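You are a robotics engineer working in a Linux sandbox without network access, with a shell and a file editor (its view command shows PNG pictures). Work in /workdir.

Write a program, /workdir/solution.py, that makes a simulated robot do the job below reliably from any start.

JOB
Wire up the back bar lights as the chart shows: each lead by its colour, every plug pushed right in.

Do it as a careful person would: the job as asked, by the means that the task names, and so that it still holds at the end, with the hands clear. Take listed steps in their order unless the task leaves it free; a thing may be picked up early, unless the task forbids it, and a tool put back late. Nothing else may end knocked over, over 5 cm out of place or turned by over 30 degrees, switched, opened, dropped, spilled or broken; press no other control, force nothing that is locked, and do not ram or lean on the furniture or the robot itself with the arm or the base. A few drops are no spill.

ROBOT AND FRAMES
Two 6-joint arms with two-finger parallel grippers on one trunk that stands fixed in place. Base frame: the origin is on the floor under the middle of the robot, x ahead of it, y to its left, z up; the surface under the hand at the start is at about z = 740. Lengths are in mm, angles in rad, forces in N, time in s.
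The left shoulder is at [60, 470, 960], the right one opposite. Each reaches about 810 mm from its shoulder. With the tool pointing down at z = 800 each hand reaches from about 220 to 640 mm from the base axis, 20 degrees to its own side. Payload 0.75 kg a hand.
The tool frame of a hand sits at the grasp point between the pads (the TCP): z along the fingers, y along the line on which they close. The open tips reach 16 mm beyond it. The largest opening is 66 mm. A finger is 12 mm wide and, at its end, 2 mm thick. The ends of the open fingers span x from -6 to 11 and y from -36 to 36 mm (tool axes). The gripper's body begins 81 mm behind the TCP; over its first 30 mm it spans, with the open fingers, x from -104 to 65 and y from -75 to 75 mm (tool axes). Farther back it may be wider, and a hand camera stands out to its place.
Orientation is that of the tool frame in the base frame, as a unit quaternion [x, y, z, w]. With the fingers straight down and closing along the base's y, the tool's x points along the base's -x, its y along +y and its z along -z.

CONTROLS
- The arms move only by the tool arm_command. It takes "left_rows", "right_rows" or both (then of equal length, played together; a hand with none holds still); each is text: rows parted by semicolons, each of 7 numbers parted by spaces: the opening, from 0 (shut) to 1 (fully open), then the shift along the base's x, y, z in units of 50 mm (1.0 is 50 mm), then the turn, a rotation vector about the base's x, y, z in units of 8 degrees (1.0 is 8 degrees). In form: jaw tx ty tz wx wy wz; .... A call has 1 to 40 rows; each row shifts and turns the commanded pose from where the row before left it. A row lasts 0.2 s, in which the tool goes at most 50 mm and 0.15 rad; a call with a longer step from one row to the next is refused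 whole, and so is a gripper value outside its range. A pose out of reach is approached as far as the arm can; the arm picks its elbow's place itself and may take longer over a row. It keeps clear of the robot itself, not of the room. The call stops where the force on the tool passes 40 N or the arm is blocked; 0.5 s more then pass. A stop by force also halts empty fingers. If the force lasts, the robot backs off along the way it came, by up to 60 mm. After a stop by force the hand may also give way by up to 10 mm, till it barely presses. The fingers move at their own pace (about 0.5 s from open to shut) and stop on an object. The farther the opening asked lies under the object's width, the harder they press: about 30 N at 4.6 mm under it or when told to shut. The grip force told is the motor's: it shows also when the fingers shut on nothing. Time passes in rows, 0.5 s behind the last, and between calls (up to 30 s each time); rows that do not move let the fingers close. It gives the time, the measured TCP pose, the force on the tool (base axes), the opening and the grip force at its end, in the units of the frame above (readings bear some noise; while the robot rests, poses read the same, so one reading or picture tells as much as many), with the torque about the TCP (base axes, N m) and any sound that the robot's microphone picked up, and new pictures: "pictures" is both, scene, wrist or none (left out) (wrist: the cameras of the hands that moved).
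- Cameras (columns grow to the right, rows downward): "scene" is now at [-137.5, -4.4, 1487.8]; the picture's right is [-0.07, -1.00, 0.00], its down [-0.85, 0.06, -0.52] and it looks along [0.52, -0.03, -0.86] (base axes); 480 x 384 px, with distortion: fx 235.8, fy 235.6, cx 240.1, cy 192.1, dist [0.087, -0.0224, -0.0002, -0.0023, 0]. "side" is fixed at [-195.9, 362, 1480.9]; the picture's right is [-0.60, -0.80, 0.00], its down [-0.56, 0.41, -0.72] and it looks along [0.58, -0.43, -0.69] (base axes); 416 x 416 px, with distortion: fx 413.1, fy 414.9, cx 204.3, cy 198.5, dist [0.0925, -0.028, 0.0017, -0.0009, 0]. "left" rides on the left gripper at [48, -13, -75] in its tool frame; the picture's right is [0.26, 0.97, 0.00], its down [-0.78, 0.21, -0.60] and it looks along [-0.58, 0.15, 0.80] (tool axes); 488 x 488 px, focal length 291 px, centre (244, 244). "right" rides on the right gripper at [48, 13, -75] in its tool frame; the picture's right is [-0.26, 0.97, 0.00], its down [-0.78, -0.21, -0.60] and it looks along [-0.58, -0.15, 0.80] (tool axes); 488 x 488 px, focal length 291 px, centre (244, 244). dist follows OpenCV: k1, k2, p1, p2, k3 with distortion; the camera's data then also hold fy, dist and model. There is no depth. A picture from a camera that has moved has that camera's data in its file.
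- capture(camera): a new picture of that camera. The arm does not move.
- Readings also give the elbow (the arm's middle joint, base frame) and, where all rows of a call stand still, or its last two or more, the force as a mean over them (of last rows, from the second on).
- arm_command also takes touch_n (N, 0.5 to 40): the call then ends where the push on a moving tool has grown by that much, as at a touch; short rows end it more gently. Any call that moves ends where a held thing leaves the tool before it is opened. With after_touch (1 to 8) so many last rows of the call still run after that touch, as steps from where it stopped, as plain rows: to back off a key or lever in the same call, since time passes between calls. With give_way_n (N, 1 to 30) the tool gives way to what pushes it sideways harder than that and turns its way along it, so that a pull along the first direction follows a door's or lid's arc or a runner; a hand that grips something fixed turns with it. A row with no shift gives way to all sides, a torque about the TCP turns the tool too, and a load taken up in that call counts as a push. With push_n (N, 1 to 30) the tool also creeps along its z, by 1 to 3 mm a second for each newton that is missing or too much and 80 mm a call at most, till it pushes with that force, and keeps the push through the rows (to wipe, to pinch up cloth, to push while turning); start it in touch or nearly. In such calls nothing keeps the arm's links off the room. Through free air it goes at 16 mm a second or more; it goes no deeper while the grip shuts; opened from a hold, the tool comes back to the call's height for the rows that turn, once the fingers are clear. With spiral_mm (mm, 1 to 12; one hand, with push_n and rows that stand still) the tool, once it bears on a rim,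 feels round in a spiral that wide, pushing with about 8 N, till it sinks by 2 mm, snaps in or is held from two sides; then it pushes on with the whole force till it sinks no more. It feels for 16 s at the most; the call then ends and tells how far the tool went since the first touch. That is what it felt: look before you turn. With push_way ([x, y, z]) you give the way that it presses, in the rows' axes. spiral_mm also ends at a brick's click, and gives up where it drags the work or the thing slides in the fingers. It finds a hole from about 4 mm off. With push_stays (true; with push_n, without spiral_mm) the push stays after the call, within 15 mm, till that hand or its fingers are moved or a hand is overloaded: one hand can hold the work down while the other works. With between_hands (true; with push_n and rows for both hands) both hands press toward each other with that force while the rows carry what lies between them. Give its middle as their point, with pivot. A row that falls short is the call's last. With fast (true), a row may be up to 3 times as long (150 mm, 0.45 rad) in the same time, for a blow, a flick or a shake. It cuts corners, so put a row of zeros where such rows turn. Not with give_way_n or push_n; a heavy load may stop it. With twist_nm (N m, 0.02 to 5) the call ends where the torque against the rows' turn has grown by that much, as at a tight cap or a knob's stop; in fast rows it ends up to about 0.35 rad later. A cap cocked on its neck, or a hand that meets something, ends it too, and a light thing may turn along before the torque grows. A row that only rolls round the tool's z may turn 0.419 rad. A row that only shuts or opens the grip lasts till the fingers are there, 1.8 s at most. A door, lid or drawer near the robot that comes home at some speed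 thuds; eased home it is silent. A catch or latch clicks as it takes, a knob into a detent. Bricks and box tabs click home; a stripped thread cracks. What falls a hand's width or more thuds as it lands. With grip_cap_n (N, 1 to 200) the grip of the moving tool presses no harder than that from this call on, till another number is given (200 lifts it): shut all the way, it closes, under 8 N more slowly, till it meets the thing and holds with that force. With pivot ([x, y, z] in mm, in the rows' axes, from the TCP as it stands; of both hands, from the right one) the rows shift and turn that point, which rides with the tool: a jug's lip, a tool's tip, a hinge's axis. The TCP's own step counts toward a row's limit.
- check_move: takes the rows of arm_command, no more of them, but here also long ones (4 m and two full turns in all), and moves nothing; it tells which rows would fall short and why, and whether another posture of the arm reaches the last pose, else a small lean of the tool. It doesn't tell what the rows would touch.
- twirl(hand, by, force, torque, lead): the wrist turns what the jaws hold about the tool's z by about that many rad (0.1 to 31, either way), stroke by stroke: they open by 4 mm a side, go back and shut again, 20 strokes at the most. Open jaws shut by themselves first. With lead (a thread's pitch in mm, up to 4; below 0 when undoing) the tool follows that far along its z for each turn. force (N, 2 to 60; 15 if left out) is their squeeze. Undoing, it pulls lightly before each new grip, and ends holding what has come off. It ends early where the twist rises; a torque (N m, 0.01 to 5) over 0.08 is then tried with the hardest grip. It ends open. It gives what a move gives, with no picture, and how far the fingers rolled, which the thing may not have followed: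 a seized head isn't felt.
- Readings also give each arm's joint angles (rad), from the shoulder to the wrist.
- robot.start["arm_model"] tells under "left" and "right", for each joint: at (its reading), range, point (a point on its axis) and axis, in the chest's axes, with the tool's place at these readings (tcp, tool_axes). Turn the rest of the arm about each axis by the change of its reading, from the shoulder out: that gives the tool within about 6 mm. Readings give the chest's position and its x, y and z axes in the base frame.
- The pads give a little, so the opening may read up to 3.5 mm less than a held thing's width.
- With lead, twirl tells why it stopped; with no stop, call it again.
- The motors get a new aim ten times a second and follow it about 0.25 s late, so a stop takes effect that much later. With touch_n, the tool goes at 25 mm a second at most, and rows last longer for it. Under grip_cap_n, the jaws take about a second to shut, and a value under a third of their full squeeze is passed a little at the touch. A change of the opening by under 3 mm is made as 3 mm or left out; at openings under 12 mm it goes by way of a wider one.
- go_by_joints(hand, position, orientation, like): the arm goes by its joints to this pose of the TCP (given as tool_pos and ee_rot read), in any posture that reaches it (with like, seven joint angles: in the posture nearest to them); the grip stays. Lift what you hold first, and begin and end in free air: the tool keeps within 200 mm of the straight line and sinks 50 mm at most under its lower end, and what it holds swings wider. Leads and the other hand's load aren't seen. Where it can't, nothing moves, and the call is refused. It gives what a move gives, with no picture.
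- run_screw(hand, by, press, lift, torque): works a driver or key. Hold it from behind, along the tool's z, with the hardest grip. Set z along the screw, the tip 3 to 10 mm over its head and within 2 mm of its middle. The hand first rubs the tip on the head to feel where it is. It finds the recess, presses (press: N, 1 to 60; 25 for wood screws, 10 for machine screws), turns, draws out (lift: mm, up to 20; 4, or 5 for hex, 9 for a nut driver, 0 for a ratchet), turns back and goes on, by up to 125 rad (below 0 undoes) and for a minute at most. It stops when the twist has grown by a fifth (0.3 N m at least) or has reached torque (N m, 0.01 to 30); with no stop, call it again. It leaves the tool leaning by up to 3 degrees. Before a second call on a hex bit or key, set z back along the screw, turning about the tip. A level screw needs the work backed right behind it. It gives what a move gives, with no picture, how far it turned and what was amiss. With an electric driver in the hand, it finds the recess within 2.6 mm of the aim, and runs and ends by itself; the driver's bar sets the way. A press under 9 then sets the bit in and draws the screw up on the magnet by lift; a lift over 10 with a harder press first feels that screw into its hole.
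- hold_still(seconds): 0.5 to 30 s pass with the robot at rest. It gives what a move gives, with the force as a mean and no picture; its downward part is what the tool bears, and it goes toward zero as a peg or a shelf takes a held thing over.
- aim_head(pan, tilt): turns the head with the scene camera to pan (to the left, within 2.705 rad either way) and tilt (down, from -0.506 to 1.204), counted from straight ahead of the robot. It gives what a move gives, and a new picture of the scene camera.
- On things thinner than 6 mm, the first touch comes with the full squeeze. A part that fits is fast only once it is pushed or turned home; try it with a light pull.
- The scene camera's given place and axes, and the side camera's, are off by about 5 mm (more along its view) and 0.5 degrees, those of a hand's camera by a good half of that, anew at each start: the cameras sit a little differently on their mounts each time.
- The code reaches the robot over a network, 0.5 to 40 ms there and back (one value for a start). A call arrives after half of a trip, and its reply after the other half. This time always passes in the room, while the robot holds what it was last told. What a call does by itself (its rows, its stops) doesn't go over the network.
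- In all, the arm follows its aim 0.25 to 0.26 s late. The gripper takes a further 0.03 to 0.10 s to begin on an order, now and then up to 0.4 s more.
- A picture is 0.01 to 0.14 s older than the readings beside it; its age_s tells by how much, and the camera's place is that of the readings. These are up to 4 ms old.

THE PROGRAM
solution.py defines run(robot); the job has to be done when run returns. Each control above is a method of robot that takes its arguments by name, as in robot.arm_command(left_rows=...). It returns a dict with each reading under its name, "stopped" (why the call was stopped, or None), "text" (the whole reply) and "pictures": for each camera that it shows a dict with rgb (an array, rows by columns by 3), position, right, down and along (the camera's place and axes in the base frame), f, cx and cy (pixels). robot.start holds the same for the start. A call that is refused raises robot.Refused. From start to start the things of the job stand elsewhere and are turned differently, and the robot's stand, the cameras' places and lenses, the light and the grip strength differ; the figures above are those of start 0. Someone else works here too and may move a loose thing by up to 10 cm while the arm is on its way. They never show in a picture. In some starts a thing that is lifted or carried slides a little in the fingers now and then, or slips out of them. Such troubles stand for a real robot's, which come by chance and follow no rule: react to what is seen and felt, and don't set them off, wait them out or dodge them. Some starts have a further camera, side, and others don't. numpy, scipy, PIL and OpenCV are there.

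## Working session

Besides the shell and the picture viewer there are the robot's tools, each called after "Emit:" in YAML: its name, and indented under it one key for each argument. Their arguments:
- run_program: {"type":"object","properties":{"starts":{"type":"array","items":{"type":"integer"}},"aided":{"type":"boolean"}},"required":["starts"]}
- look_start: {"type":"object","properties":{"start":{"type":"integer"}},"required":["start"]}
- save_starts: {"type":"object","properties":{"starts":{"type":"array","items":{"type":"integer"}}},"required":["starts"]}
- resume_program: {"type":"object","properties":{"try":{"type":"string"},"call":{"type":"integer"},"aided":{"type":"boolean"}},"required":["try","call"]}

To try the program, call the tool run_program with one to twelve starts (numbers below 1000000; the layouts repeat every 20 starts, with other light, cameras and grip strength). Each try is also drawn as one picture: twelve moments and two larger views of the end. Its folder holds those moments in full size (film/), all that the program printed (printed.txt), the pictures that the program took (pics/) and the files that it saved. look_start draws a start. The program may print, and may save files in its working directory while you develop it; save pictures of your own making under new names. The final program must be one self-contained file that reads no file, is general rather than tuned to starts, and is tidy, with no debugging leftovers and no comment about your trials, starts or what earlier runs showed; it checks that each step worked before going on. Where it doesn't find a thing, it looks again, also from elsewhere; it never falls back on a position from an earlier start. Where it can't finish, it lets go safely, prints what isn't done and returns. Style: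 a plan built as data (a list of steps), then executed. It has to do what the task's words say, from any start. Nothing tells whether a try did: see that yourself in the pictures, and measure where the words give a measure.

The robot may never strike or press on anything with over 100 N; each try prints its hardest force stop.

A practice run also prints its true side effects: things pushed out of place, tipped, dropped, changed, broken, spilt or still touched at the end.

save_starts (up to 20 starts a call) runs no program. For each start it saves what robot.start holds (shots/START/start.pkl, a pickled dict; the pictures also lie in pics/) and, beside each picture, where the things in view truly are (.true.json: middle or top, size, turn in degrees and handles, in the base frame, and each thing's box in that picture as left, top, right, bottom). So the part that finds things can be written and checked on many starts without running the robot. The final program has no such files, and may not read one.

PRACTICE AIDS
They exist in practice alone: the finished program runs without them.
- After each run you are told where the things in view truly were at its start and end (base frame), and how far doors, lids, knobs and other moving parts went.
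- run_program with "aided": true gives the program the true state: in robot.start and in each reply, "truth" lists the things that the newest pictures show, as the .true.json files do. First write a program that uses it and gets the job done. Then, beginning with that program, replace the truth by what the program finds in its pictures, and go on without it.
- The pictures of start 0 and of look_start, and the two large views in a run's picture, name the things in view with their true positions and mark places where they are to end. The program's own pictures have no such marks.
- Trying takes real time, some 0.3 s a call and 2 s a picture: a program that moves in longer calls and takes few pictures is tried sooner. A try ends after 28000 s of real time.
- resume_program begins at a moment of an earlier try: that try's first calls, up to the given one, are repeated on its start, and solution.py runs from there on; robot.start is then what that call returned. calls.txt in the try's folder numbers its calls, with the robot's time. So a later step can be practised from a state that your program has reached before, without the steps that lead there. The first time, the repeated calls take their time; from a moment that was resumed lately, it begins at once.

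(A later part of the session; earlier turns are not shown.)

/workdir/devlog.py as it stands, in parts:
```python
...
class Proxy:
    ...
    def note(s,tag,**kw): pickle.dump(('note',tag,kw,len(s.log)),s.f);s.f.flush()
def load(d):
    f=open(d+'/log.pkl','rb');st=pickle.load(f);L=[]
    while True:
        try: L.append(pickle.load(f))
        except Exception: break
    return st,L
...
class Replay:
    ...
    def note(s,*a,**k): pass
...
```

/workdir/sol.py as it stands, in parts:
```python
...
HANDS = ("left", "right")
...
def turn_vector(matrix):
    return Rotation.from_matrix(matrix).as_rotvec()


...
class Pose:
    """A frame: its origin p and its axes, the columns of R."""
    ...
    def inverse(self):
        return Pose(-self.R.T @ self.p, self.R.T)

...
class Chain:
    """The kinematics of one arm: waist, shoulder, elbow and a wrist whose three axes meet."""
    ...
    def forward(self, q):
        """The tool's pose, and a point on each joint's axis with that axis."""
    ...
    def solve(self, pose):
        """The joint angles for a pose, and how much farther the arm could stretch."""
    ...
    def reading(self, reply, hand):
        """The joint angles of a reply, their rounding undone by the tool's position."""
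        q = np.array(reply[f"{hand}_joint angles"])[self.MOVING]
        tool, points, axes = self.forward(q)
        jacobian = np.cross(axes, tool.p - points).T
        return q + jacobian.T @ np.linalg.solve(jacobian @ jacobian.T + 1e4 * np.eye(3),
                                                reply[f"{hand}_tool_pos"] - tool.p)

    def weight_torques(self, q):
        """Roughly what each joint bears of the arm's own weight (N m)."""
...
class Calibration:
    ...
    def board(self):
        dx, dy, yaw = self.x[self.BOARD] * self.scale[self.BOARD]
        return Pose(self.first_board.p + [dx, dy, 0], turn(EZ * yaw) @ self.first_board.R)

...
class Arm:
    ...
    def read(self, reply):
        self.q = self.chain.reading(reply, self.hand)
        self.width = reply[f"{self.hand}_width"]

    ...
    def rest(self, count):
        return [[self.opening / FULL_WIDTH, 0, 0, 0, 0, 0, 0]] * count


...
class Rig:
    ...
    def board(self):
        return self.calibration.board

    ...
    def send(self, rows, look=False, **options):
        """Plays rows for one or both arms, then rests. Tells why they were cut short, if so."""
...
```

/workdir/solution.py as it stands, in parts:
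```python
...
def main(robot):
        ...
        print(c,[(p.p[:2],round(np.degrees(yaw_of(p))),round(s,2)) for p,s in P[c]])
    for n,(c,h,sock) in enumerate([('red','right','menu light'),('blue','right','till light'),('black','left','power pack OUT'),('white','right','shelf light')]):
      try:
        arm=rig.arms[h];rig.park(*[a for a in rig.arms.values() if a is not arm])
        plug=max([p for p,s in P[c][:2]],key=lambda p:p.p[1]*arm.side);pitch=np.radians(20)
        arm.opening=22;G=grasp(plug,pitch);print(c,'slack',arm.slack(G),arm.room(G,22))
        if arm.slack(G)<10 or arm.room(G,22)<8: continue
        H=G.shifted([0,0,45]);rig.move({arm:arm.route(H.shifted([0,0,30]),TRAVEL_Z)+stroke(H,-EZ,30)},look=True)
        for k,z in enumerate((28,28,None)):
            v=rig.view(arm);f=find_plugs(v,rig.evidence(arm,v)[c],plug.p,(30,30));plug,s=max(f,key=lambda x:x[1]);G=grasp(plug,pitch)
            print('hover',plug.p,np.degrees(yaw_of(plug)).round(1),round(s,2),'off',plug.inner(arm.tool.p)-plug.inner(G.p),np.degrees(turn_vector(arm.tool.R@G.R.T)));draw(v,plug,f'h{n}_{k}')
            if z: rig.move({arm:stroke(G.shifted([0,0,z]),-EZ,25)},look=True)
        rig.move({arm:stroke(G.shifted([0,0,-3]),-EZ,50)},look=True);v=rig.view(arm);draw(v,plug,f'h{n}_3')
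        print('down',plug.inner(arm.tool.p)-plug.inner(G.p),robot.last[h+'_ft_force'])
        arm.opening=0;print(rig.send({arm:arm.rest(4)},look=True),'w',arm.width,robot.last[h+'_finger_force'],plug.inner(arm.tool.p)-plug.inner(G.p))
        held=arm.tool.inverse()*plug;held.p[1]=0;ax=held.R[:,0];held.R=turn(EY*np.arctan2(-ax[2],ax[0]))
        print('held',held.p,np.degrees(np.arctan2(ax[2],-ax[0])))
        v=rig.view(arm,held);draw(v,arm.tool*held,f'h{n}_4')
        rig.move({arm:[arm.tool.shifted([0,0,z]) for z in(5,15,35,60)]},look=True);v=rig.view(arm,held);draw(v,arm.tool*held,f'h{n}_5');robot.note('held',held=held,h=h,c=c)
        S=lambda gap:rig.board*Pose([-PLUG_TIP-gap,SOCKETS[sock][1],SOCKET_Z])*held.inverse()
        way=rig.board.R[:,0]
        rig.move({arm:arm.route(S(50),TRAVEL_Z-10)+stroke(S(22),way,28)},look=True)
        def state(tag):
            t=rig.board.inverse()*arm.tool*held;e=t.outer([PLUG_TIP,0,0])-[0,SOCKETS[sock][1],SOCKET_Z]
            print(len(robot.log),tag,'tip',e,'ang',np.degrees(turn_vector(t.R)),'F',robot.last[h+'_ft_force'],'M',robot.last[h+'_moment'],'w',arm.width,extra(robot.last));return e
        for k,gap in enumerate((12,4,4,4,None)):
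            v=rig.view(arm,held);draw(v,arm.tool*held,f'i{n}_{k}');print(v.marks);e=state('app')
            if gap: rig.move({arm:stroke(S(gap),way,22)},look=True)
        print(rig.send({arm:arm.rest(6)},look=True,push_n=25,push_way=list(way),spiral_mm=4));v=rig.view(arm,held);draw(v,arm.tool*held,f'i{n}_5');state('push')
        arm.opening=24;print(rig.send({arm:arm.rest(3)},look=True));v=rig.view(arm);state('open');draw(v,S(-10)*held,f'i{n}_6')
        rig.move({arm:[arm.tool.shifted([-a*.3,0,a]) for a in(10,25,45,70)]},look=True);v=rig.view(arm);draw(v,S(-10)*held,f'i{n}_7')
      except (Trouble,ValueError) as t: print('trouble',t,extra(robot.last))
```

View /workdir/v/a.png

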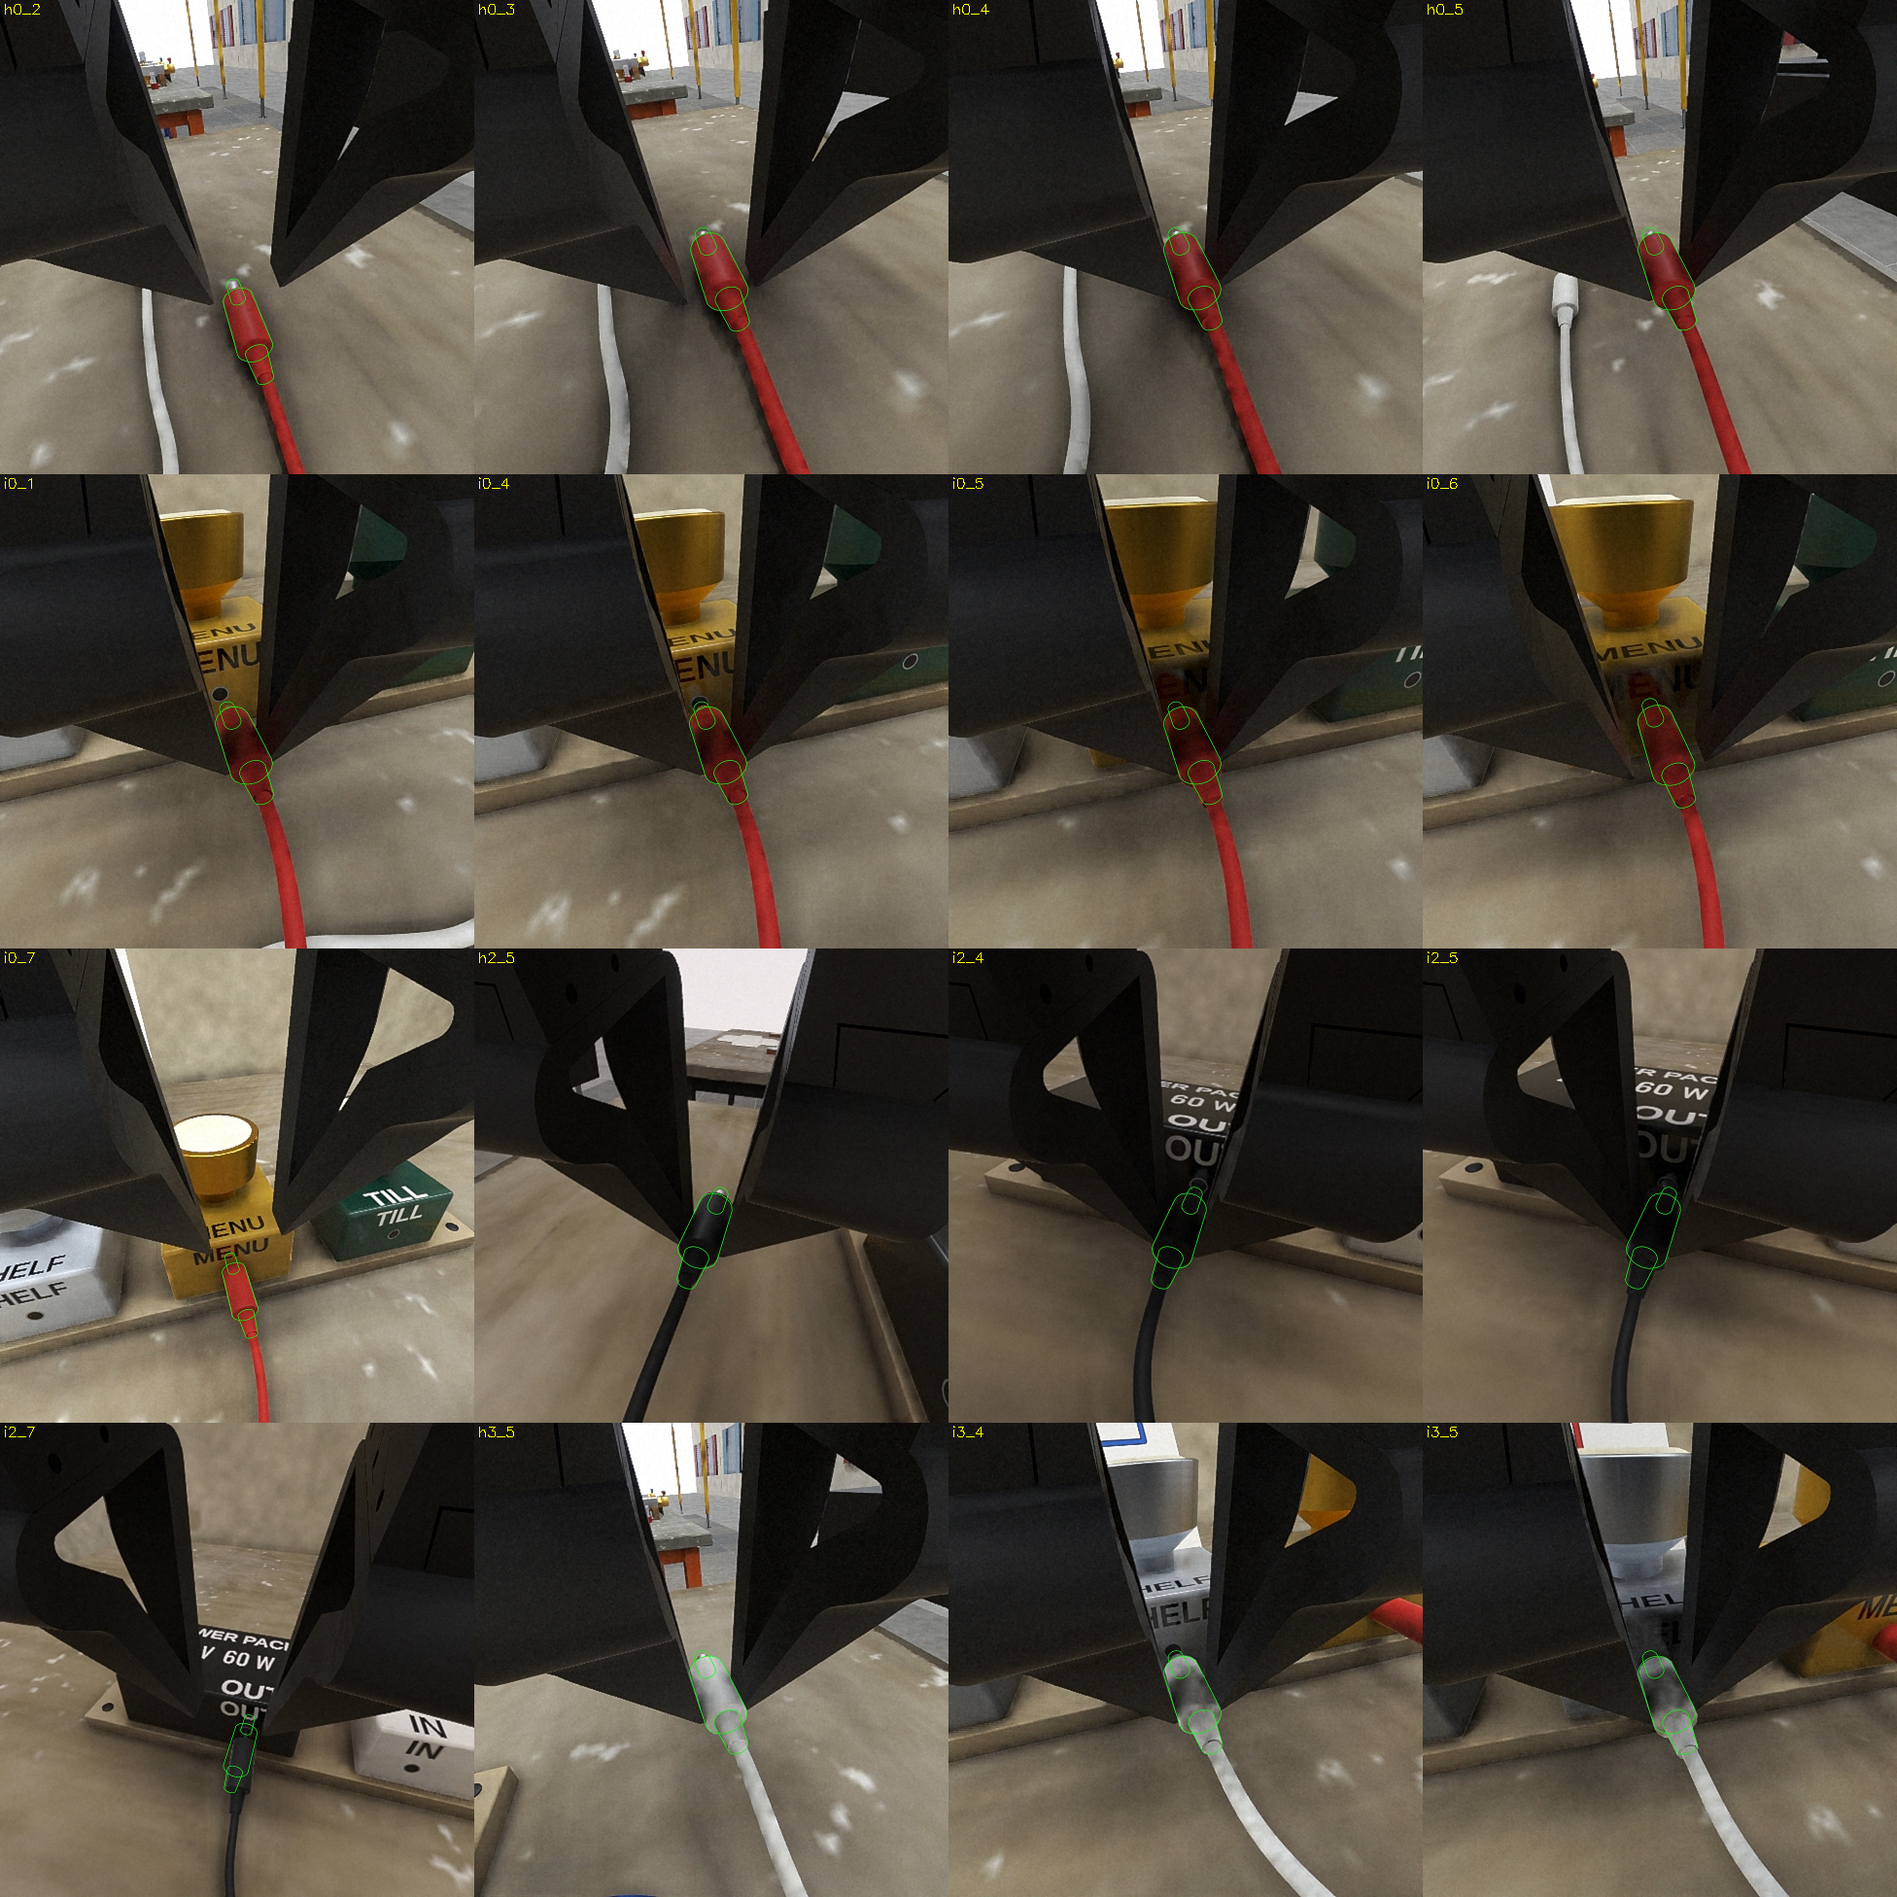

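```bash
cd /workdir; cat > t_kp.py <<'E'
from sol import *
import pickle,sys,glob
np.set_printoptions(precision=2,suppress=True,linewidth=190)
for d in sorted(glob.glob('runs/006_*')):
    st,L=pickle.load(open(d+'/log.pkl','rb'))
    for h in HANDS:
        ch=Chain(st,h);A=[];B=[];W=[]
        for tag,aim,r in L[1:]:
            q=ch.reading(r,h);P=Pose(*aim[h]);qc,_=ch.solve(P);T,pts,ax=ch.forward(q)
            J=np.vstack([np.cross(ax,T.p-pts).T/1000,ax.T]);tau=J.T@np.r_[r[h+'_mean force'],r[h+'_moment']]
            Ji=np.linalg.inv(J);g=ch.weight_torques(q)
            # q-qc = c*tau + Ji@[dp, R dw] + s*g
            A.append(np.hstack([np.diag(tau),Ji[:,:3],Ji[:,3:]@T.R,np.diag(g)[:,1:5]]));B.append(q-qc)
        A=np.array(A);B=np.array(B);x=np.linalg.lstsq(A.reshape(-1,16),B.ravel(),rcond=None)[0]
        print(d[5:],h[0],'kp',1/x[:6],'off',x[6:12]*1e3,'g',x[12:]*1e3,'res',(B-A@x).std(0)*1e3,'tau',np.array([np.diag(a[:,:6]) for a in A]).std(0))
E
python3 t_kp.py
```

```text
006_start1 l kp [-232.25  173.45  425.15 -208.74 -517.49  -29.1 ] off [-1.03  0.54  5.85 12.52 -9.06  1.59] g [0.48 2.36 6.41 5.59] res [3.21 6.26 3.34 3.65 4.19 5.61] tau [0.21 0.94 1.78 0.12 0.94 0.04]
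006_start1 r kp [-797.17  404.12  260.48  -86.36 -351.67  -35.21] off [ -0.76   1.23   6.66 -15.6   -6.4   -0.59] g [ 0.26  2.63  3.97 -2.82] res [3.59 7.13 3.8  4.52 5.42 6.46] tau [0.22 1.01 2.19 0.13 1.06 0.05]
006_start11 l kp [-228.38  209.14  340.83  -79.86 -710.15  -35.96] off [  1.25  -0.88   7.26  12.81 -11.96   1.82] g [ 0.16  2.74 11.6   4.21] res [3.37 6.63 3.84 4.33 4.43 6.42] tau [0.24 0.98 1.91 0.12 1.   0.05]
006_start11 r kp [-724.71  315.4   265.85 -106.43 -322.56  -35.65] off [  0.46   2.13   7.38 -10.61 -10.72  -0.78] g [ 0.4   2.45 -1.88 -7.3 ] res [3.93 7.42 4.71 4.56 5.92 6.05] tau [0.22 1.02 2.12 0.13 1.04 0.06]
006_start6 l kp [-149.83  170.05  399.27 -103.66 -856.7   -26.9 ] off [  0.06  -0.53   7.89  16.19 -13.58   1.92] g [0.55 2.11 9.91 9.73] res [3.87 6.15 3.91 4.78 4.6  6.85] tau [0.21 0.94 1.77 0.12 0.92 0.05]
006_start6 r kp [-452.68  252.65  251.65  -84.4  -296.75  -28.98] off [  0.43   2.49   8.24 -13.74  -7.87  -0.83] g [ 0.53  2.19  0.3  -6.22] res [3.72 7.45 4.88 4.75 6.38 6.42] tau [0.21 0.93 1.88 0.11 0.95 0.05]
```

```bash
cd /workdir; python3 - <<'E'
s=open('solution.py').read()
i=s.index("        print(rig.send({arm:arm.rest(6)}");j=s.index("        arm.opening=24")
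s=s[:i]+'''        def step(d,w=np.zeros(3),tag='s'):
            st=rig.send({arm:[[0,*np.array(d)/50,*np.degrees(w)/8]]+arm.rest(1)});robot.note('step',h=h,n=n,d=d,w=w,tag=tag,q=arm.q,F=robot.last[h+'_mean force'],M=robot.last[h+'_moment']);state(tag);return st
        for k in range(22):
            w=-turn_vector((rig.board.inverse()*arm.tool*held).R)
            if step(way*2,w*(k>3)) or 'snap' in robot.last['text'] or np.dot(robot.last[h+'_ft_force'],way)<-34: break
        if 'snap' in robot.last['text']:
            for d in ((4,0,0),(-4,0,0),(-4,0,0),(0,8,0),(0,-8,0),(0,-8,0),(0,8,0),(0,0,6),(0,0,-6),(0,0,-6),(0,0,6)):
                if step(d,tag='k'): break
'''+s[j:]
s=s.replace("robot.note('step',h=h,n=n,d=d,w=w,tag=tag,","robot.note('step',h=h,n=n,d=d,w=w,kind=tag,")
s=s.replace("(28,28,None)","(28,None)").replace("(12,4,4,4,None)","(12,3,3,None)")
open('solution.py','w').write(s)
E
```

```text
(no output)
```

Emit:
run_program:
  starts: [1,13,21]

```text
start 1: the program ran to its end; ended at 257 s after 147 calls; force stops 2, the hardest at 50 N; side effects: none; picture: runs/008_start1/film.png
truly, at the start (base frame, mm): black lead middle [360.0, 198.0, 743.0]; black plug middle [372.0, 334.0, 746.0], turned -6.0 degrees; black plug middle [348.0, 62.0, 746.0], turned -4.0 degrees; white lead middle [360.0, -248.0, 743.0]; white plug middle [364.0, -111.0, 746.0], turned -2.0 degrees; white plug middle [358.0, -384.0, 746.0], turned -1.0 degrees; red lead middle [324.0, -89.0, 743.0]; red plug middle [327.0, 148.0, 746.0], turned -17.0 degrees; red plug middle [321.0, -325.0, 746.0], turned 50.0 degrees; blue lead middle [293.0, -1.0, 743.0]; blue plug middle [281.0, 255.0, 746.0], turned -175.0 degrees; blue plug middle [258.0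, -251.0, 746.0], turned 157.0 degrees; yellow lead middle [223.0, 112.0, 743.0]; yellow plug middle [234.0, 308.0, 746.0], turned -177.0 degrees; yellow plug middle [213.0, -85.0, 746.0], turned 28.0 degrees
truly, at the end (base frame, mm): black lead middle [343.0, 232.0, 750.0]; black plug middle [428.0, 309.0, 769.0], turned -116.0 degrees; black plug middle [337.0, 105.0, 747.0], turned -167.0 degrees; white lead middle [332.0, -154.0, 754.0]; white plug middle [343.0, -72.0, 747.0], turned 141.0 degrees; white plug middle [430.0, -150.0, 769.0], turned -106.0 degrees; red lead middle [323.0, -91.0, 749.0]; red plug middle [319.0, 138.0, 747.0], turned -178.0 degrees; red plug middle [429.0, -250.0, 770.0], turned -116.0 degrees; blue lead middle [309.0, -165.0, 748.0]; blue plug middle [282.0, 86.0, 747.0], turned 177.0 degrees; blue plug middle [427.0, -350.0, 769.0], turned 138.0 degrees; yellow lead middle [223.0, 112.0, 743.0]; yellow plug middle [234.0, 308.0, 746.0], turned -177.0 degrees; yellow plug middle [213.0, -85.0, 746.0], turned 28.0 degrees; wiring chart middle [710.0, -5.0, 873.0], turned -83.0 degrees

start 13: the program ran to its end; ended at 260 s after 147 calls; force stops 3, the hardest at 40 N; side effects: none; picture: runs/008_start13/film.png
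truly, at the start (base frame, mm): black lead middle [400.0, 202.0, 743.0]; black plug middle [387.0, 339.0, 746.0], turned 5.0 degrees; black plug middle [413.0, 67.0, 746.0], turned 6.0 degrees; white lead middle [340.0, -223.0, 743.0]; white plug middle [339.0, -86.0, 746.0], turned 0.0 degrees; white plug middle [343.0, -359.0, 746.0], turned 1.0 degrees; red lead middle [298.0, 75.0, 743.0]; red plug middle [296.0, 312.0, 746.0], turned -3.0 degrees; red plug middle [301.0, -162.0, 746.0], turned 3.0 degrees; blue lead middle [250.0, 81.0, 743.0]; blue plug middle [228.0, 337.0, 746.0], turned 2.0 degrees; blue plug middle [270.0, -175.0, 746.0], turned 13.0 degrees; yellow lead middle [224.0, 28.0, 743.0]; yellow plug middle [189.0, 219.0, 746.0], turned -158.0 degrees; yellow plug middle [225.0, -168.0, 746.0], turned 178.0 degrees
truly, at the end (base frame, mm): black lead middle [349.0, 235.0, 750.0]; black plug middle [429.0, 310.0, 769.0], turned -110.0 degrees; black plug middle [371.0, 116.0, 747.0], turned -148.0 degrees; white lead middle [324.0, -143.0, 751.0]; white plug middle [326.0, -41.0, 747.0], turned 149.0 degrees; white plug middle [424.0, -156.0, 767.0], turned 152.0 degrees; red lead middle [309.0, -85.0, 747.0]; red plug middle [290.0, 145.0, 747.0], turned 175.0 degrees; red plug middle [425.0, -250.0, 768.0], turned 130.0 degrees; blue lead middle [302.0, -164.0, 748.0]; blue plug middle [242.0, 83.0, 747.0], turned -18.0 degrees; blue plug middle [429.0, -350.0, 769.0], turned 108.0 degrees; yellow lead middle [224.0, 28.0, 743.0]; yellow plug middle [190.0, 219.0, 746.0], turned -42.0 degrees; yellow plug middle [226.0, -168.0, 747.0], turned 146.0 degrees; wiring chart middle [722.0, 108.0, 873.0], turned -74.0 degrees

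start 21: the program ran to its end; ended at 257 s after 148 calls; force stops 3, the hardest at 62 N; side effects: none; picture: runs/008_start21/film.png
truly, at the start (base frame, mm): black lead middle [360.0, 198.0, 743.0]; black plug middle [372.0, 334.0, 746.0], turned -6.0 degrees; black plug middle [348.0, 62.0, 746.0], turned -4.0 degrees; white lead middle [360.0, -248.0, 743.0]; white plug middle [364.0, -111.0, 746.0], turned -2.0 degrees; white plug middle [358.0, -384.0, 746.0], turned -1.0 degrees; red lead middle [324.0, -89.0, 743.0]; red plug middle [327.0, 148.0, 746.0], turned -17.0 degrees; red plug middle [321.0, -325.0, 746.0], turned 50.0 degrees; blue lead middle [293.0, -1.0, 743.0]; blue plug middle [281.0, 255.0, 746.0], turned -175.0 degrees; blue plug middle [258.0, -251.0, 746.0], turned 157.0 degrees; yellow lead middle [223.0, 112.0, 743.0]; yellow plug middle [234.0, 308.0, 746.0], turned -177.0 degrees; yellow plug middle [213.0, -85.0, 746.0], turned 28.0 degrees; wiring chart middle [710.0, -5.0, 873.0], turned -83.0 degrees
truly, at the end (base frame, mm): black lead middle [347.0, 232.0, 750.0]; black plug middle [430.0, 310.0, 769.0], turned -107.0 degrees; black plug middle [347.0, 105.0, 747.0], turned -163.0 degrees; white lead middle [331.0, -135.0, 752.0]; white plug middle [353.0, -47.0, 747.0], turned 136.0 degrees; white plug middle [427.0, -150.0, 768.0], turned -116.0 degrees; red lead middle [320.0, -93.0, 744.0]; red plug middle [322.0, 140.0, 747.0], turned 0.0 degrees; red plug middle [405.0, -295.0, 747.0], turned 60.0 degrees; blue lead middle [310.0, -165.0, 748.0]; blue plug middle [282.0, 85.0, 747.0], turned 178.0 degrees; blue plug middle [429.0, -350.0, 770.0], turned -91.0 degrees; yellow lead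 middle [223.0, 112.0, 743.0]; yellow plug middle [234.0, 308.0, 746.0], turned -177.0 degrees; yellow plug middle [213.0, -85.0, 746.0], turned 28.0 degrees; wiring chart middle [710.0, -5.0, 873.0], turned -83.0 degrees
```

```bash
cd /workdir; grep -E "^[0-9]+ |slack|down" runs/008_start1/out.txt | cut -c1-190 | head -64
```

```text
red slack 70.01512751120637 56.93053130122633
down [0.7 0.1 0.3] [-1.3, 0.5, 16.5]
20 app tip [-21.9   1.5   3.1] ang [ 0.8  2.1 -0.3] F [-6.4, -4.3, 1.6] M [0.17, -0.11, 0.14] w 11.7 []
21 app tip [-12.3   0.1  -0.9] ang [ 0.3 -0.   0.2] F [-6.9, -6.1, 2.0] M [0.16, -0.08, 0.15] w 11.7 []
22 app tip [-3.4  0.3 -0.1] ang [-0.3 -0.1  0.1] F [-6.5, -4.8, 1.9] M [0.1, -0.07, 0.12] w 11.7 []
23 app tip [-2.4 -0.7  0.3] ang [ 0.   0.  -0.3] F [-6.2, -5.2, 1.6] M [0.17, -0.13, 0.16] w 11.7 []
24 s tip [-0.5  0.1 -0.1] ang [ 0.1  0.  -0.3] F [-6.1, -4.2, 2.3] M [0.17, -0.14, 0.12] w 11.7 []
25 s tip [0.7 0.1 0.2] ang [ 0.   0.1 -0.2] F [-6.4, -4.6, 1.9] M [0.16, -0.12, 0.14] w 11.7 []
26 s tip [ 2.4  0.2 -0.1] ang [ 0.   0.1 -0.3] F [-8.8, -6.0, 4.3] M [0.12, -0.18, 0.09] w 11.7 []
27 s tip [ 3.1  0.2 -0.2] ang [-0.1  0.3 -0.3] F [-10.8, -6.0, 4.9] M [0.14, -0.15, 0.11] w 11.7 []
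28 s tip [ 4.2 -0.   0. ] ang [-0.1  0.3  0.1] F [-10.5, -5.0, 6.1] M [-0.23, 0.04, -0.06] w 11.7 []
29 s tip [ 5.4  0.4 -1.4] ang [-0.2 -0.  -0.4] F [-12.6, -7.4, 8.1] M [0.02, -0.02, -0.13] w 11.7 []
30 s tip [ 5.6  0.4 -1.8] ang [-0.1  0.3  0.3] F [-12.5, -5.6, 7.5] M [-0.29, 0.04, -0.1] w 11.7 []
31 s tip [ 5.8  0.4 -2.1] ang [-0.1  0.3  0.1] F [-15.6, -6.2, 9.9] M [-0.15, 0.15, -0.2] w 11.7 []
32 s tip [ 6.3  0.3 -3.1] ang [-0.1  0.  -0.2] F [-17.3, -7.8, 13.1] M [-0.14, 0.18, -0.24] w 11.7 []
33 s tip [ 6.4  0.3 -3.6] ang [-0.2  0.1 -0.1] F [-23.4, -11.2, 12.1] M [0.05, -0.06, 0.02] w 11.7 []
34 s tip [ 6.5  0.6 -4.2] ang [-0.2  0.1 -0. ] F [-21.6, -7.5, 12.6] M [-0.28, 0.18, -0.18] w 11.7 []
35 s tip [ 6.7  0.5 -4.6] ang [-0.1  0.2  0.1] F [-25.1, -11.1, 13.5] M [-0.24, 0.16, -0.17] w 11.7 []
36 s tip [ 7.8  0.1 -6.5] ang [-0.   0.4 -0. ] F [-26.4, -11.2, 14.4] M [0.02, 0.26, -0.23] w 11.7 []
37 s tip [ 9.5  0.4 -7.2] ang [ 0.  -0.1 -0.2] F [-23.6, -9.1, 11.4] M [-0.22, 0.32, -0.22] w 11.7 []
38 s tip [ 9.7  0.5 -7.4] ang [-0.1 -0.1  0.1] F [-29.1, -12.8, 13.0] M [0.05, 0.05, -0.04] w 11.7 []
39 s tip [11.4  0.5 -8.2] ang [0.2 0.5 0.1] F [-27.8, -13.4, 11.0] M [0.07, -0.05, 0.02] w 11.7 []
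40 s tip [13.2  0.3 -9. ] ang [-0.1  0.2  0.1] F [-27.2, -11.9, 10.8] M [0.16, 0.13, -0.2] w 11.7 []
41 s tip [14.6  0.1 -9.3] ang [-0.   0.1 -0.2] F [-29.5, -12.7, 12.1] M [0.12, 0.08, -0.13] w 11.4 []
42 s tip [15.   0.1 -9.6] ang [-0.   0.1 -0.2] F [-29.6, -12.5, 13.5] M [-0.09, 0.21, -0.33] w 11.4 []
43 s tip [ 19.1   0.2 -10.6] ang [ 0.1 -0.2  0.3] F [-25.6, -10.4, 6.8] M [-0.01, 0.09, 0.03] w 10.4 []
44 s tip [ 19.3   0.1 -10.8] ang [-0.   0.1  0. ] F [-32.7, -13.9, 11.9] M [0.16, -0.05, 0.06] w 10.4 []
45 s tip [ 19.4   0.1 -10.9] ang [-0.1  0.1  0.2] F [-34.1, -15.2, 14.5] M [0.15, -0.03, 0.01] w 10.4 []
46 open tip [ 19.2   7.3 -10.7] ang [0.4 0.  0.2] F [-28.3, -8.8, 9.0] M [-0.04, 0.17, -0.19] w 25.2 []
blue slack 14.844332654406212 22.04453892124764
down [ 2.  -0.1  1. ] [-4.2, -4.3, 19.9]
53 app tip [-24.1   4.6   5. ] ang [0.4 2.5 0. ] F [-7.4, -3.7, 1.9] M [0.11, -0.19, 0.1] w 11.7 []
54 app tip [-12.3   0.6  -0.3] ang [-0.   0.1  0.1] F [-6.9, -3.3, 2.5] M [0.1, -0.13, 0.12] w 11.7 []
55 app tip [-2.6 -0.3  0.1] ang [-0.1  0.   0. ] F [-5.5, -1.5, 3.3] M [-0.02, 0.05, -0.08] w 11.7 []
56 app tip [-2.6  0.1 -0.2] ang [ 0.  -0.2  0.2] F [-6.0, -3.0, 2.8] M [0.16, -0.16, 0.11] w 11.7 []
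57 s tip [-1.2  0.5 -0.5] ang [ 0.1 -0.2  0. ] F [-7.0, -1.8, 2.2] M [0.15, -0.16, 0.12] w 11.7 []
58 s tip [ 0.8  0.3 -0.2] ang [ 0.  -0.1  0. ] F [-6.2, -3.2, 3.2] M [0.15, -0.13, 0.1] w 11.7 []
59 s tip [ 1.5  0.2 -0.1] ang [-0.1  0.1  0.1] F [-9.8, -4.0, 3.6] M [0.16, -0.17, 0.11] w 11.7 []
60 s tip [ 2.5 -0.  -0.4] ang [-0.1  0.2  0. ] F [-10.9, -3.7, 5.4] M [0.14, -0.17, 0.07] w 11.7 []
61 s tip [ 3.7  0.1 -0.5] ang [-0.1  0.3 -0. ] F [-14.7, -4.5, 7.4] M [0.09, -0.19, 0.05] w 11.7 []
62 s tip [ 3.9  0.1 -2. ] ang [-0.2  0.3 -0.2] F [-13.0, -3.1, 9.2] M [-0.1, 0.08, -0.15] w 11.7 []
63 s tip [ 5.1  0.1 -2.9] ang [ 0.   0.1 -0. ] F [-11.6, -1.8, 8.1] M [-0.21, 0.21, -0.22] w 11.7 []
64 s tip [ 5.2  0.2 -3.2] ang [0.  0.1 0.1] F [-15.8, -2.5, 10.7] M [-0.21, 0.21, -0.2] w 11.7 []
65 s tip [ 5.7  0.1 -4. ] ang [-0.2  0.2  0. ] F [-21.7, -6.0, 11.2] M [0.18, -0.03, -0.07] w 11.7 []
66 s tip [ 5.8  0.2 -4.4] ang [-0.1  0.4  0.1] F [-23.0, -6.1, 11.6] M [0.01, 0.0, 0.04] w 11.7 []
67 s tip [ 6.1  0.2 -5.8] ang [-0.2  0.3  0.1] F [-22.5, -4.0, 13.8] M [-0.07, 0.23, -0.2] w 11.7 []
68 s tip [ 7.4 -0.  -7.6] ang [-0.3  0.1 -0.1] F [-23.1, -4.6, 11.5] M [-0.26, 0.21, -0.11] w 11.7 []
69 s tip [ 7.7  0.  -8.1] ang [-0.1  0.3 -0.1] F [-28.4, -5.9, 12.0] M [0.04, 0.03, 0.05] w 11.7 []
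70 s tip [ 8.2 -0.1 -8.9] ang [0.1 0.3 0.1] F [-28.4, -5.8, 12.4] M [-0.24, 0.3, -0.06] w 11.7 []
71 s tip [ 9.6 -0.1 -9.8] ang [-0.2 -0.  -0.1] F [-27.6, -6.2, 14.6] M [-0.12, 0.33, -0.24] w 11.7 []
72 s tip [ 11.1   0.1 -10.6] ang [0.1 0.2 0.1] F [-28.5, -6.0, 12.4] M [-0.24, 0.27, -0.04] w 11.7 []
73 s tip [ 11.8   0.  -10.9] ang [0.1 0.3 0.2] F [-30.6, -6.2, 10.7] M [-0.03, 0.14, 0.03] w 11.7 []
74 s tip [ 14.6  -0.  -11.4] ang [-0.2 -0.3 -0.2] F [-25.2, -4.8, 8.0] M [-0.14, 0.26, -0.21] w 11.2 []
75 s tip [ 17.5  -0.1 -11.9] ang [ 0.2 -0.1  0.2] F [-24.2, -6.1, 3.2] M [0.06, -0.08, 0.09] w 9.9 []
76 s tip [ 17.7  -0.1 -12. ] ang [0.1 0.1 0.1] F [-29.8, -6.2, 7.0] M [0.08, -0.11, 0.08] w 9.9 []
77 s tip [ 18.   -0.6 -12.4] ang [-0.3  0.4 -0.1] F [-34.4, -6.7, 11.2] M [0.17, -0.09, 0.07] w 9.9 []
78 open tip [ 17.7  -5.3 -12.5] ang [-1.   0.8  0.1] F [-0.6, 0.9, 3.9] M [0.07, 0.08, -0.08] w 23.7 ['stops so far: 1, the hardest at 50 N', 'stopped in row 1 (right hand): the force on the
black slack 92.12387992401472 33.01631367799252
down [1.2 1.4 0.5] [-7.2, 2.2, 17.0]
86 app tip [-22.5  -2.3   6.7] ang [-1.4  1.7 -0.2] F [-5.0, 2.6, 1.7] M [-0.16, -0.18, -0.08] w 11.7 ['stops so far: 1, the hardest at 50 N']
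87 app tip [-11.7  -0.2  -0.6] ang [ 0.2  0.2 -0.2] F [-5.9, 3.1, 2.0] M [-0.21, -0.12, -0.13] w 11.7 ['stops so far: 1, the hardest at 50 N']
88 app tip [-3.6  0.5  0.3] ang [-0.  -0.3  0. ] F [-3.2, 1.6, 3.3] M [0.03, 0.03, 0.05] w 11.7 ['stops so far: 1, the hardest at 50 N']
89 app tip [-2.8 -0.7 -0.5] ang [-0.2  0.1  0.2] F [-5.3, 3.0, 2.4] M [-0.14, -0.14, -0.13] w 11.7 ['stops so far: 1, the hardest at 50 N']
90 s tip [-0.3 -0.3 -0.1] ang [-0.3  0.1  0.5] F [-7.2, 2.5, 5.3] M [-0.14, -0.2, -0.12] w 11.7 ['stops so far: 1, the hardest at 50 N']
```

```bash
cd /workdir && ls && wc -l src/*.py && cat src/p1_geometry.py
```

```text
__pycache__
build.sh
dev.py
devlog.py
fing.py
fr.py
fr2.py
hull.py
kfit.py
kin.py
mont.py
ortho.py
ortho2.py
pics
runs
sfm.py
shots
sol.py
solution.py
src
start0
t_ba.py
t_ba2.py
t_board.py
t_cal.py
t_col.py
t_grip.py
t_k.py
t_kp.py
t_plug.py
t_plugdim.py
t_rest.py
t_rest2.py
v
  188 src/p1_geometry.py
  218 src/p2_board.py
  209 src/p3_calibration.py
  163 src/p4_plugs.py
  138 src/p5_arm.py
  124 src/p6_rig.py
 1040 total
import re

import cv2
import numpy as np
from scipy.optimize import minimize
from scipy.spatial.transform import Rotation

TABLE_Z = 740.0
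HANDS = ("left", "right")
SIDE = {"left": 1.0, "right": -1.0}
EX, EY, EZ = np.eye(3)


# ---------------------------------------------------------------- geometry

def turn(vector):
    """The rotation matrix of a rotation vector."""
    return cv2.Rodrigues(np.asarray(vector, float))[0]


def turn_vector(matrix):
    return Rotation.from_matrix(matrix).as_rotvec()


def unit(vector):
    return vector / np.linalg.norm(vector, axis=-1, keepdims=True)


def wrap(angle):
    return (angle + np.pi) % (2 * np.pi) - np.pi


def heading(yaw):
    return np.array([np.cos(yaw), np.sin(yaw), 0.0])


class Pose:
    """A frame: its origin p and its axes, the columns of R."""

    def __init__(self, p, R=None):
        self.p = np.array(p, float)
        self.R = np.eye(3) if R is None else R

    def __mul__(self, other):
        return Pose(self.p + self.R @ other.p, self.R @ other.R)

    def inverse(self):
        return Pose(-self.R.T @ self.p, self.R.T)

    def outer(self, points):
        return np.asarray(points, float) @ self.R.T + self.p

    def inner(self, points):
        return (np.asarray(points, float) - self.p) @ self.R

    def shifted(self, shift):
        return Pose(self.p + shift, self.R)


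def tool_axes(yaw, pitch=0.0, roll=0.0):
    """Fingers down and closing across the heading yaw, their tips leaning forward by
    pitch, the whole hand rolled about the heading by roll."""
    return turn(EZ * yaw) @ turn(EX * roll) @ turn(EY * (np.pi - pitch))


class Chain:
    """The kinematics of one arm: waist, shoulder, elbow and a wrist whose three axes meet."""

    MOVING = [0, 1, 3, 4, 5, 6]

    def __init__(self, start, hand):
        model = start["arm_model"][hand]
        points = np.array(model["point"])[self.MOVING] + start["chest position"]
        at = np.array(model["at"])[self.MOVING]
        upper = points[2] - points[1]
        self.range = np.array(model["range"])[self.MOVING]
        self.sense = np.sign(model["axis"][0][2])
        self.shoulder = points[1]
        self.upper = np.linalg.norm(upper)
        self.bend = np.arctan2(upper @ heading(self.sense * at[0]), upper[2]) - at[1]
        self.fore = np.linalg.norm(points[4] - points[2])
        self.hand = np.linalg.norm(np.add(model["tcp"], start["chest position"]) - points[4])

    def forward(self, q):
        """The tool's pose, and a point on each joint's axis with that axis."""
        waist = turn(EZ * self.sense * q[0])
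        elbow = self.shoulder + self.upper * waist @ turn(EY * (q[1] + self.bend)) @ EZ
        fore = waist @ turn(EY * (q[1] + q[2]))
        wrist = elbow + self.fore * fore[:, 2]
        hand = fore @ turn(EZ * self.sense * q[3]) @ turn(EY * q[4])
        return (Pose(wrist + self.hand * hand[:, 2], hand @ turn(EZ * self.sense * q[5])),
                np.array([self.shoulder, self.shoulder, elbow, wrist, wrist, wrist]),
                np.array([self.sense * EZ, waist[:, 1], waist[:, 1], self.sense * fore[:, 2],
                          hand[:, 1], self.sense * hand[:, 2]]))

    def solve(self, pose):
        """The joint angles for a pose, and how much farther the arm could stretch."""
        span = pose.p - self.hand * pose.R[:, 2] - self.shoulder
        spare = self.upper + self.fore - np.linalg.norm(span)
        a, b, c = self.upper, self.fore, np.linalg.norm(span) + min(spare - 0.01, 0)
        bearing, lean = np.arctan2(span[1], span[0]), np.arctan2(np.hypot(*span[:2]), span[2])
        shoulder = lean - np.arccos((a * a + c * c - b * b) / (2 * a * c)) - self.bend
        fore = lean + np.arccos((b * b + c * c - a * a) / (2 * b * c))
        M = turn(EY * -fore) @ turn(EZ * -bearing) @ pose.R
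        return np.array([self.sense * bearing, shoulder, fore - shoulder,
                         self.sense * np.arctan2(M[1, 2], M[0, 2]), np.arccos(np.clip(M[2, 2], -1, 1)),
                         self.sense * np.arctan2(M[2, 1], -M[2, 0])]), spare

    def reading(self, reply, hand):
        """The joint angles of a reply, their rounding undone by the tool's position."""
        q = np.array(reply[f"{hand}_joint angles"])[self.MOVING]
        tool, points, axes = self.forward(q)
        jacobian = np.cross(axes, tool.p - points).T
        return q + jacobian.T @ np.linalg.solve(jacobian @ jacobian.T + 1e4 * np.eye(3),
                                                reply[f"{hand}_tool_pos"] - tool.p)

    def weight_torques(self, q):
        """Roughly what each joint bears of the arm's own weight (N m)."""
        tool, points, axes = self.forward(q)
        shoulder, elbow, wrist = points[1:4]
        middles = np.array([(shoulder + elbow) / 2, (2 * elbow + wrist) / 3, (elbow + 5 * wrist) / 6,
                            tool.outer([0, 0, -95]), tool.outer([-15, 0, -110])])
        masses = np.array([1.2, 0.9, 0.4, 0.3, 0.7])
        torques = np.zeros(6)
        for j in range(1, 6):
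            lever = masses[j - 1:] @ (middles[j - 1:] - points[j]) / 1000
            torques[j] = axes[j] @ np.cross(lever, -9.81 * EZ)
        return torques


class View:
    """A picture and the pose of its camera (x right, y down, z along the view)."""

    def __init__(self, picture):
        self.rgb = np.asarray(picture["rgb"], np.float32)
        axes = np.array([picture["right"], picture["down"], picture["along"]]).T
        self.pose = Pose(picture["position"], Rotation.from_matrix(axes).as_matrix())
        self.focal = np.array([picture["f"], picture.get("fy", picture["f"])])
        self.centre = np.array([picture["cx"], picture["cy"]]) - 0.5
        self.dist = picture.get("dist")
        self.clear = np.ones(self.rgb.shape[:2], np.float32)

    def project(self, points, pose=None):
        local = (pose or self.pose).inner(points)
        xy = local[..., :2] / np.maximum(local[..., 2:], 1.0)
        if self.dist is not None:
            k1, k2, p1, p2 = self.dist[:4]
            x, y = xy[..., 0], xy[..., 1]
            r2 = np.minimum(x * x + y * y, 3.0)
            radial = 1 + k1 * r2 + k2 * r2 * r2
            xy = np.stack([x * radial + 2 * p1 * x * y + p2 * (r2 + 2 * x * x),
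                           y * radial + 2 * p2 * x * y + p1 * (r2 + 2 * y * y)], -1)
        return xy * self.focal + self.centre

    def derivative(self, points):
        """How the pixels of points change as these move (distortion aside)."""
        x, y, z = self.pose.inner(points).T
        zero = np.zeros_like(z)
        local = np.array([[1 / z, zero, -x / z ** 2], [zero, 1 / z, -y / z ** 2]])
        return self.focal[0] * local.transpose(2, 0, 1) @ self.pose.R.T

    def hide(self, corners, pose=None):
        """Marks the picture as unusable where a convex solid shows."""
        ahead = (pose or self.pose).inner(corners)[:, 2] > 3
        if ahead.sum() > 2:
            outline = np.clip(self.project(corners[ahead], pose), -8000, 8000)
            hull = cv2.convexHull(np.round(outline).astype(np.int32))
            cv2.fillConvexPoly(self.clear, hull, 0)
            cv2.polylines(self.clear, [hull], True, 0, 3)

    def sample(self, points, image=None):
        """What the picture shows at a grid of points, and where nothing hides them."""
        uv = np.clip(self.project(points), -100, 2000).astype(np.float32)
        image = self.rgb if image is None else image
        return (cv2.remap(image, uv, None, cv2.INTER_LINEAR, borderMode=cv2.BORDER_REPLICATE),
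                cv2.remap(self.clear, uv, None, cv2.INTER_LINEAR) > 0.99)


def grid(origin, across, down, columns, rows):
    """Points origin + column * across + row * down."""
    return (np.asarray(origin, float) + np.arange(columns)[None, :, None] * across
            + np.arange(rows)[:, None, None] * down)


def box(xs, ys, zs):
    return np.array([(x, y, z) for x in xs for y in ys for z in zs], float)
```

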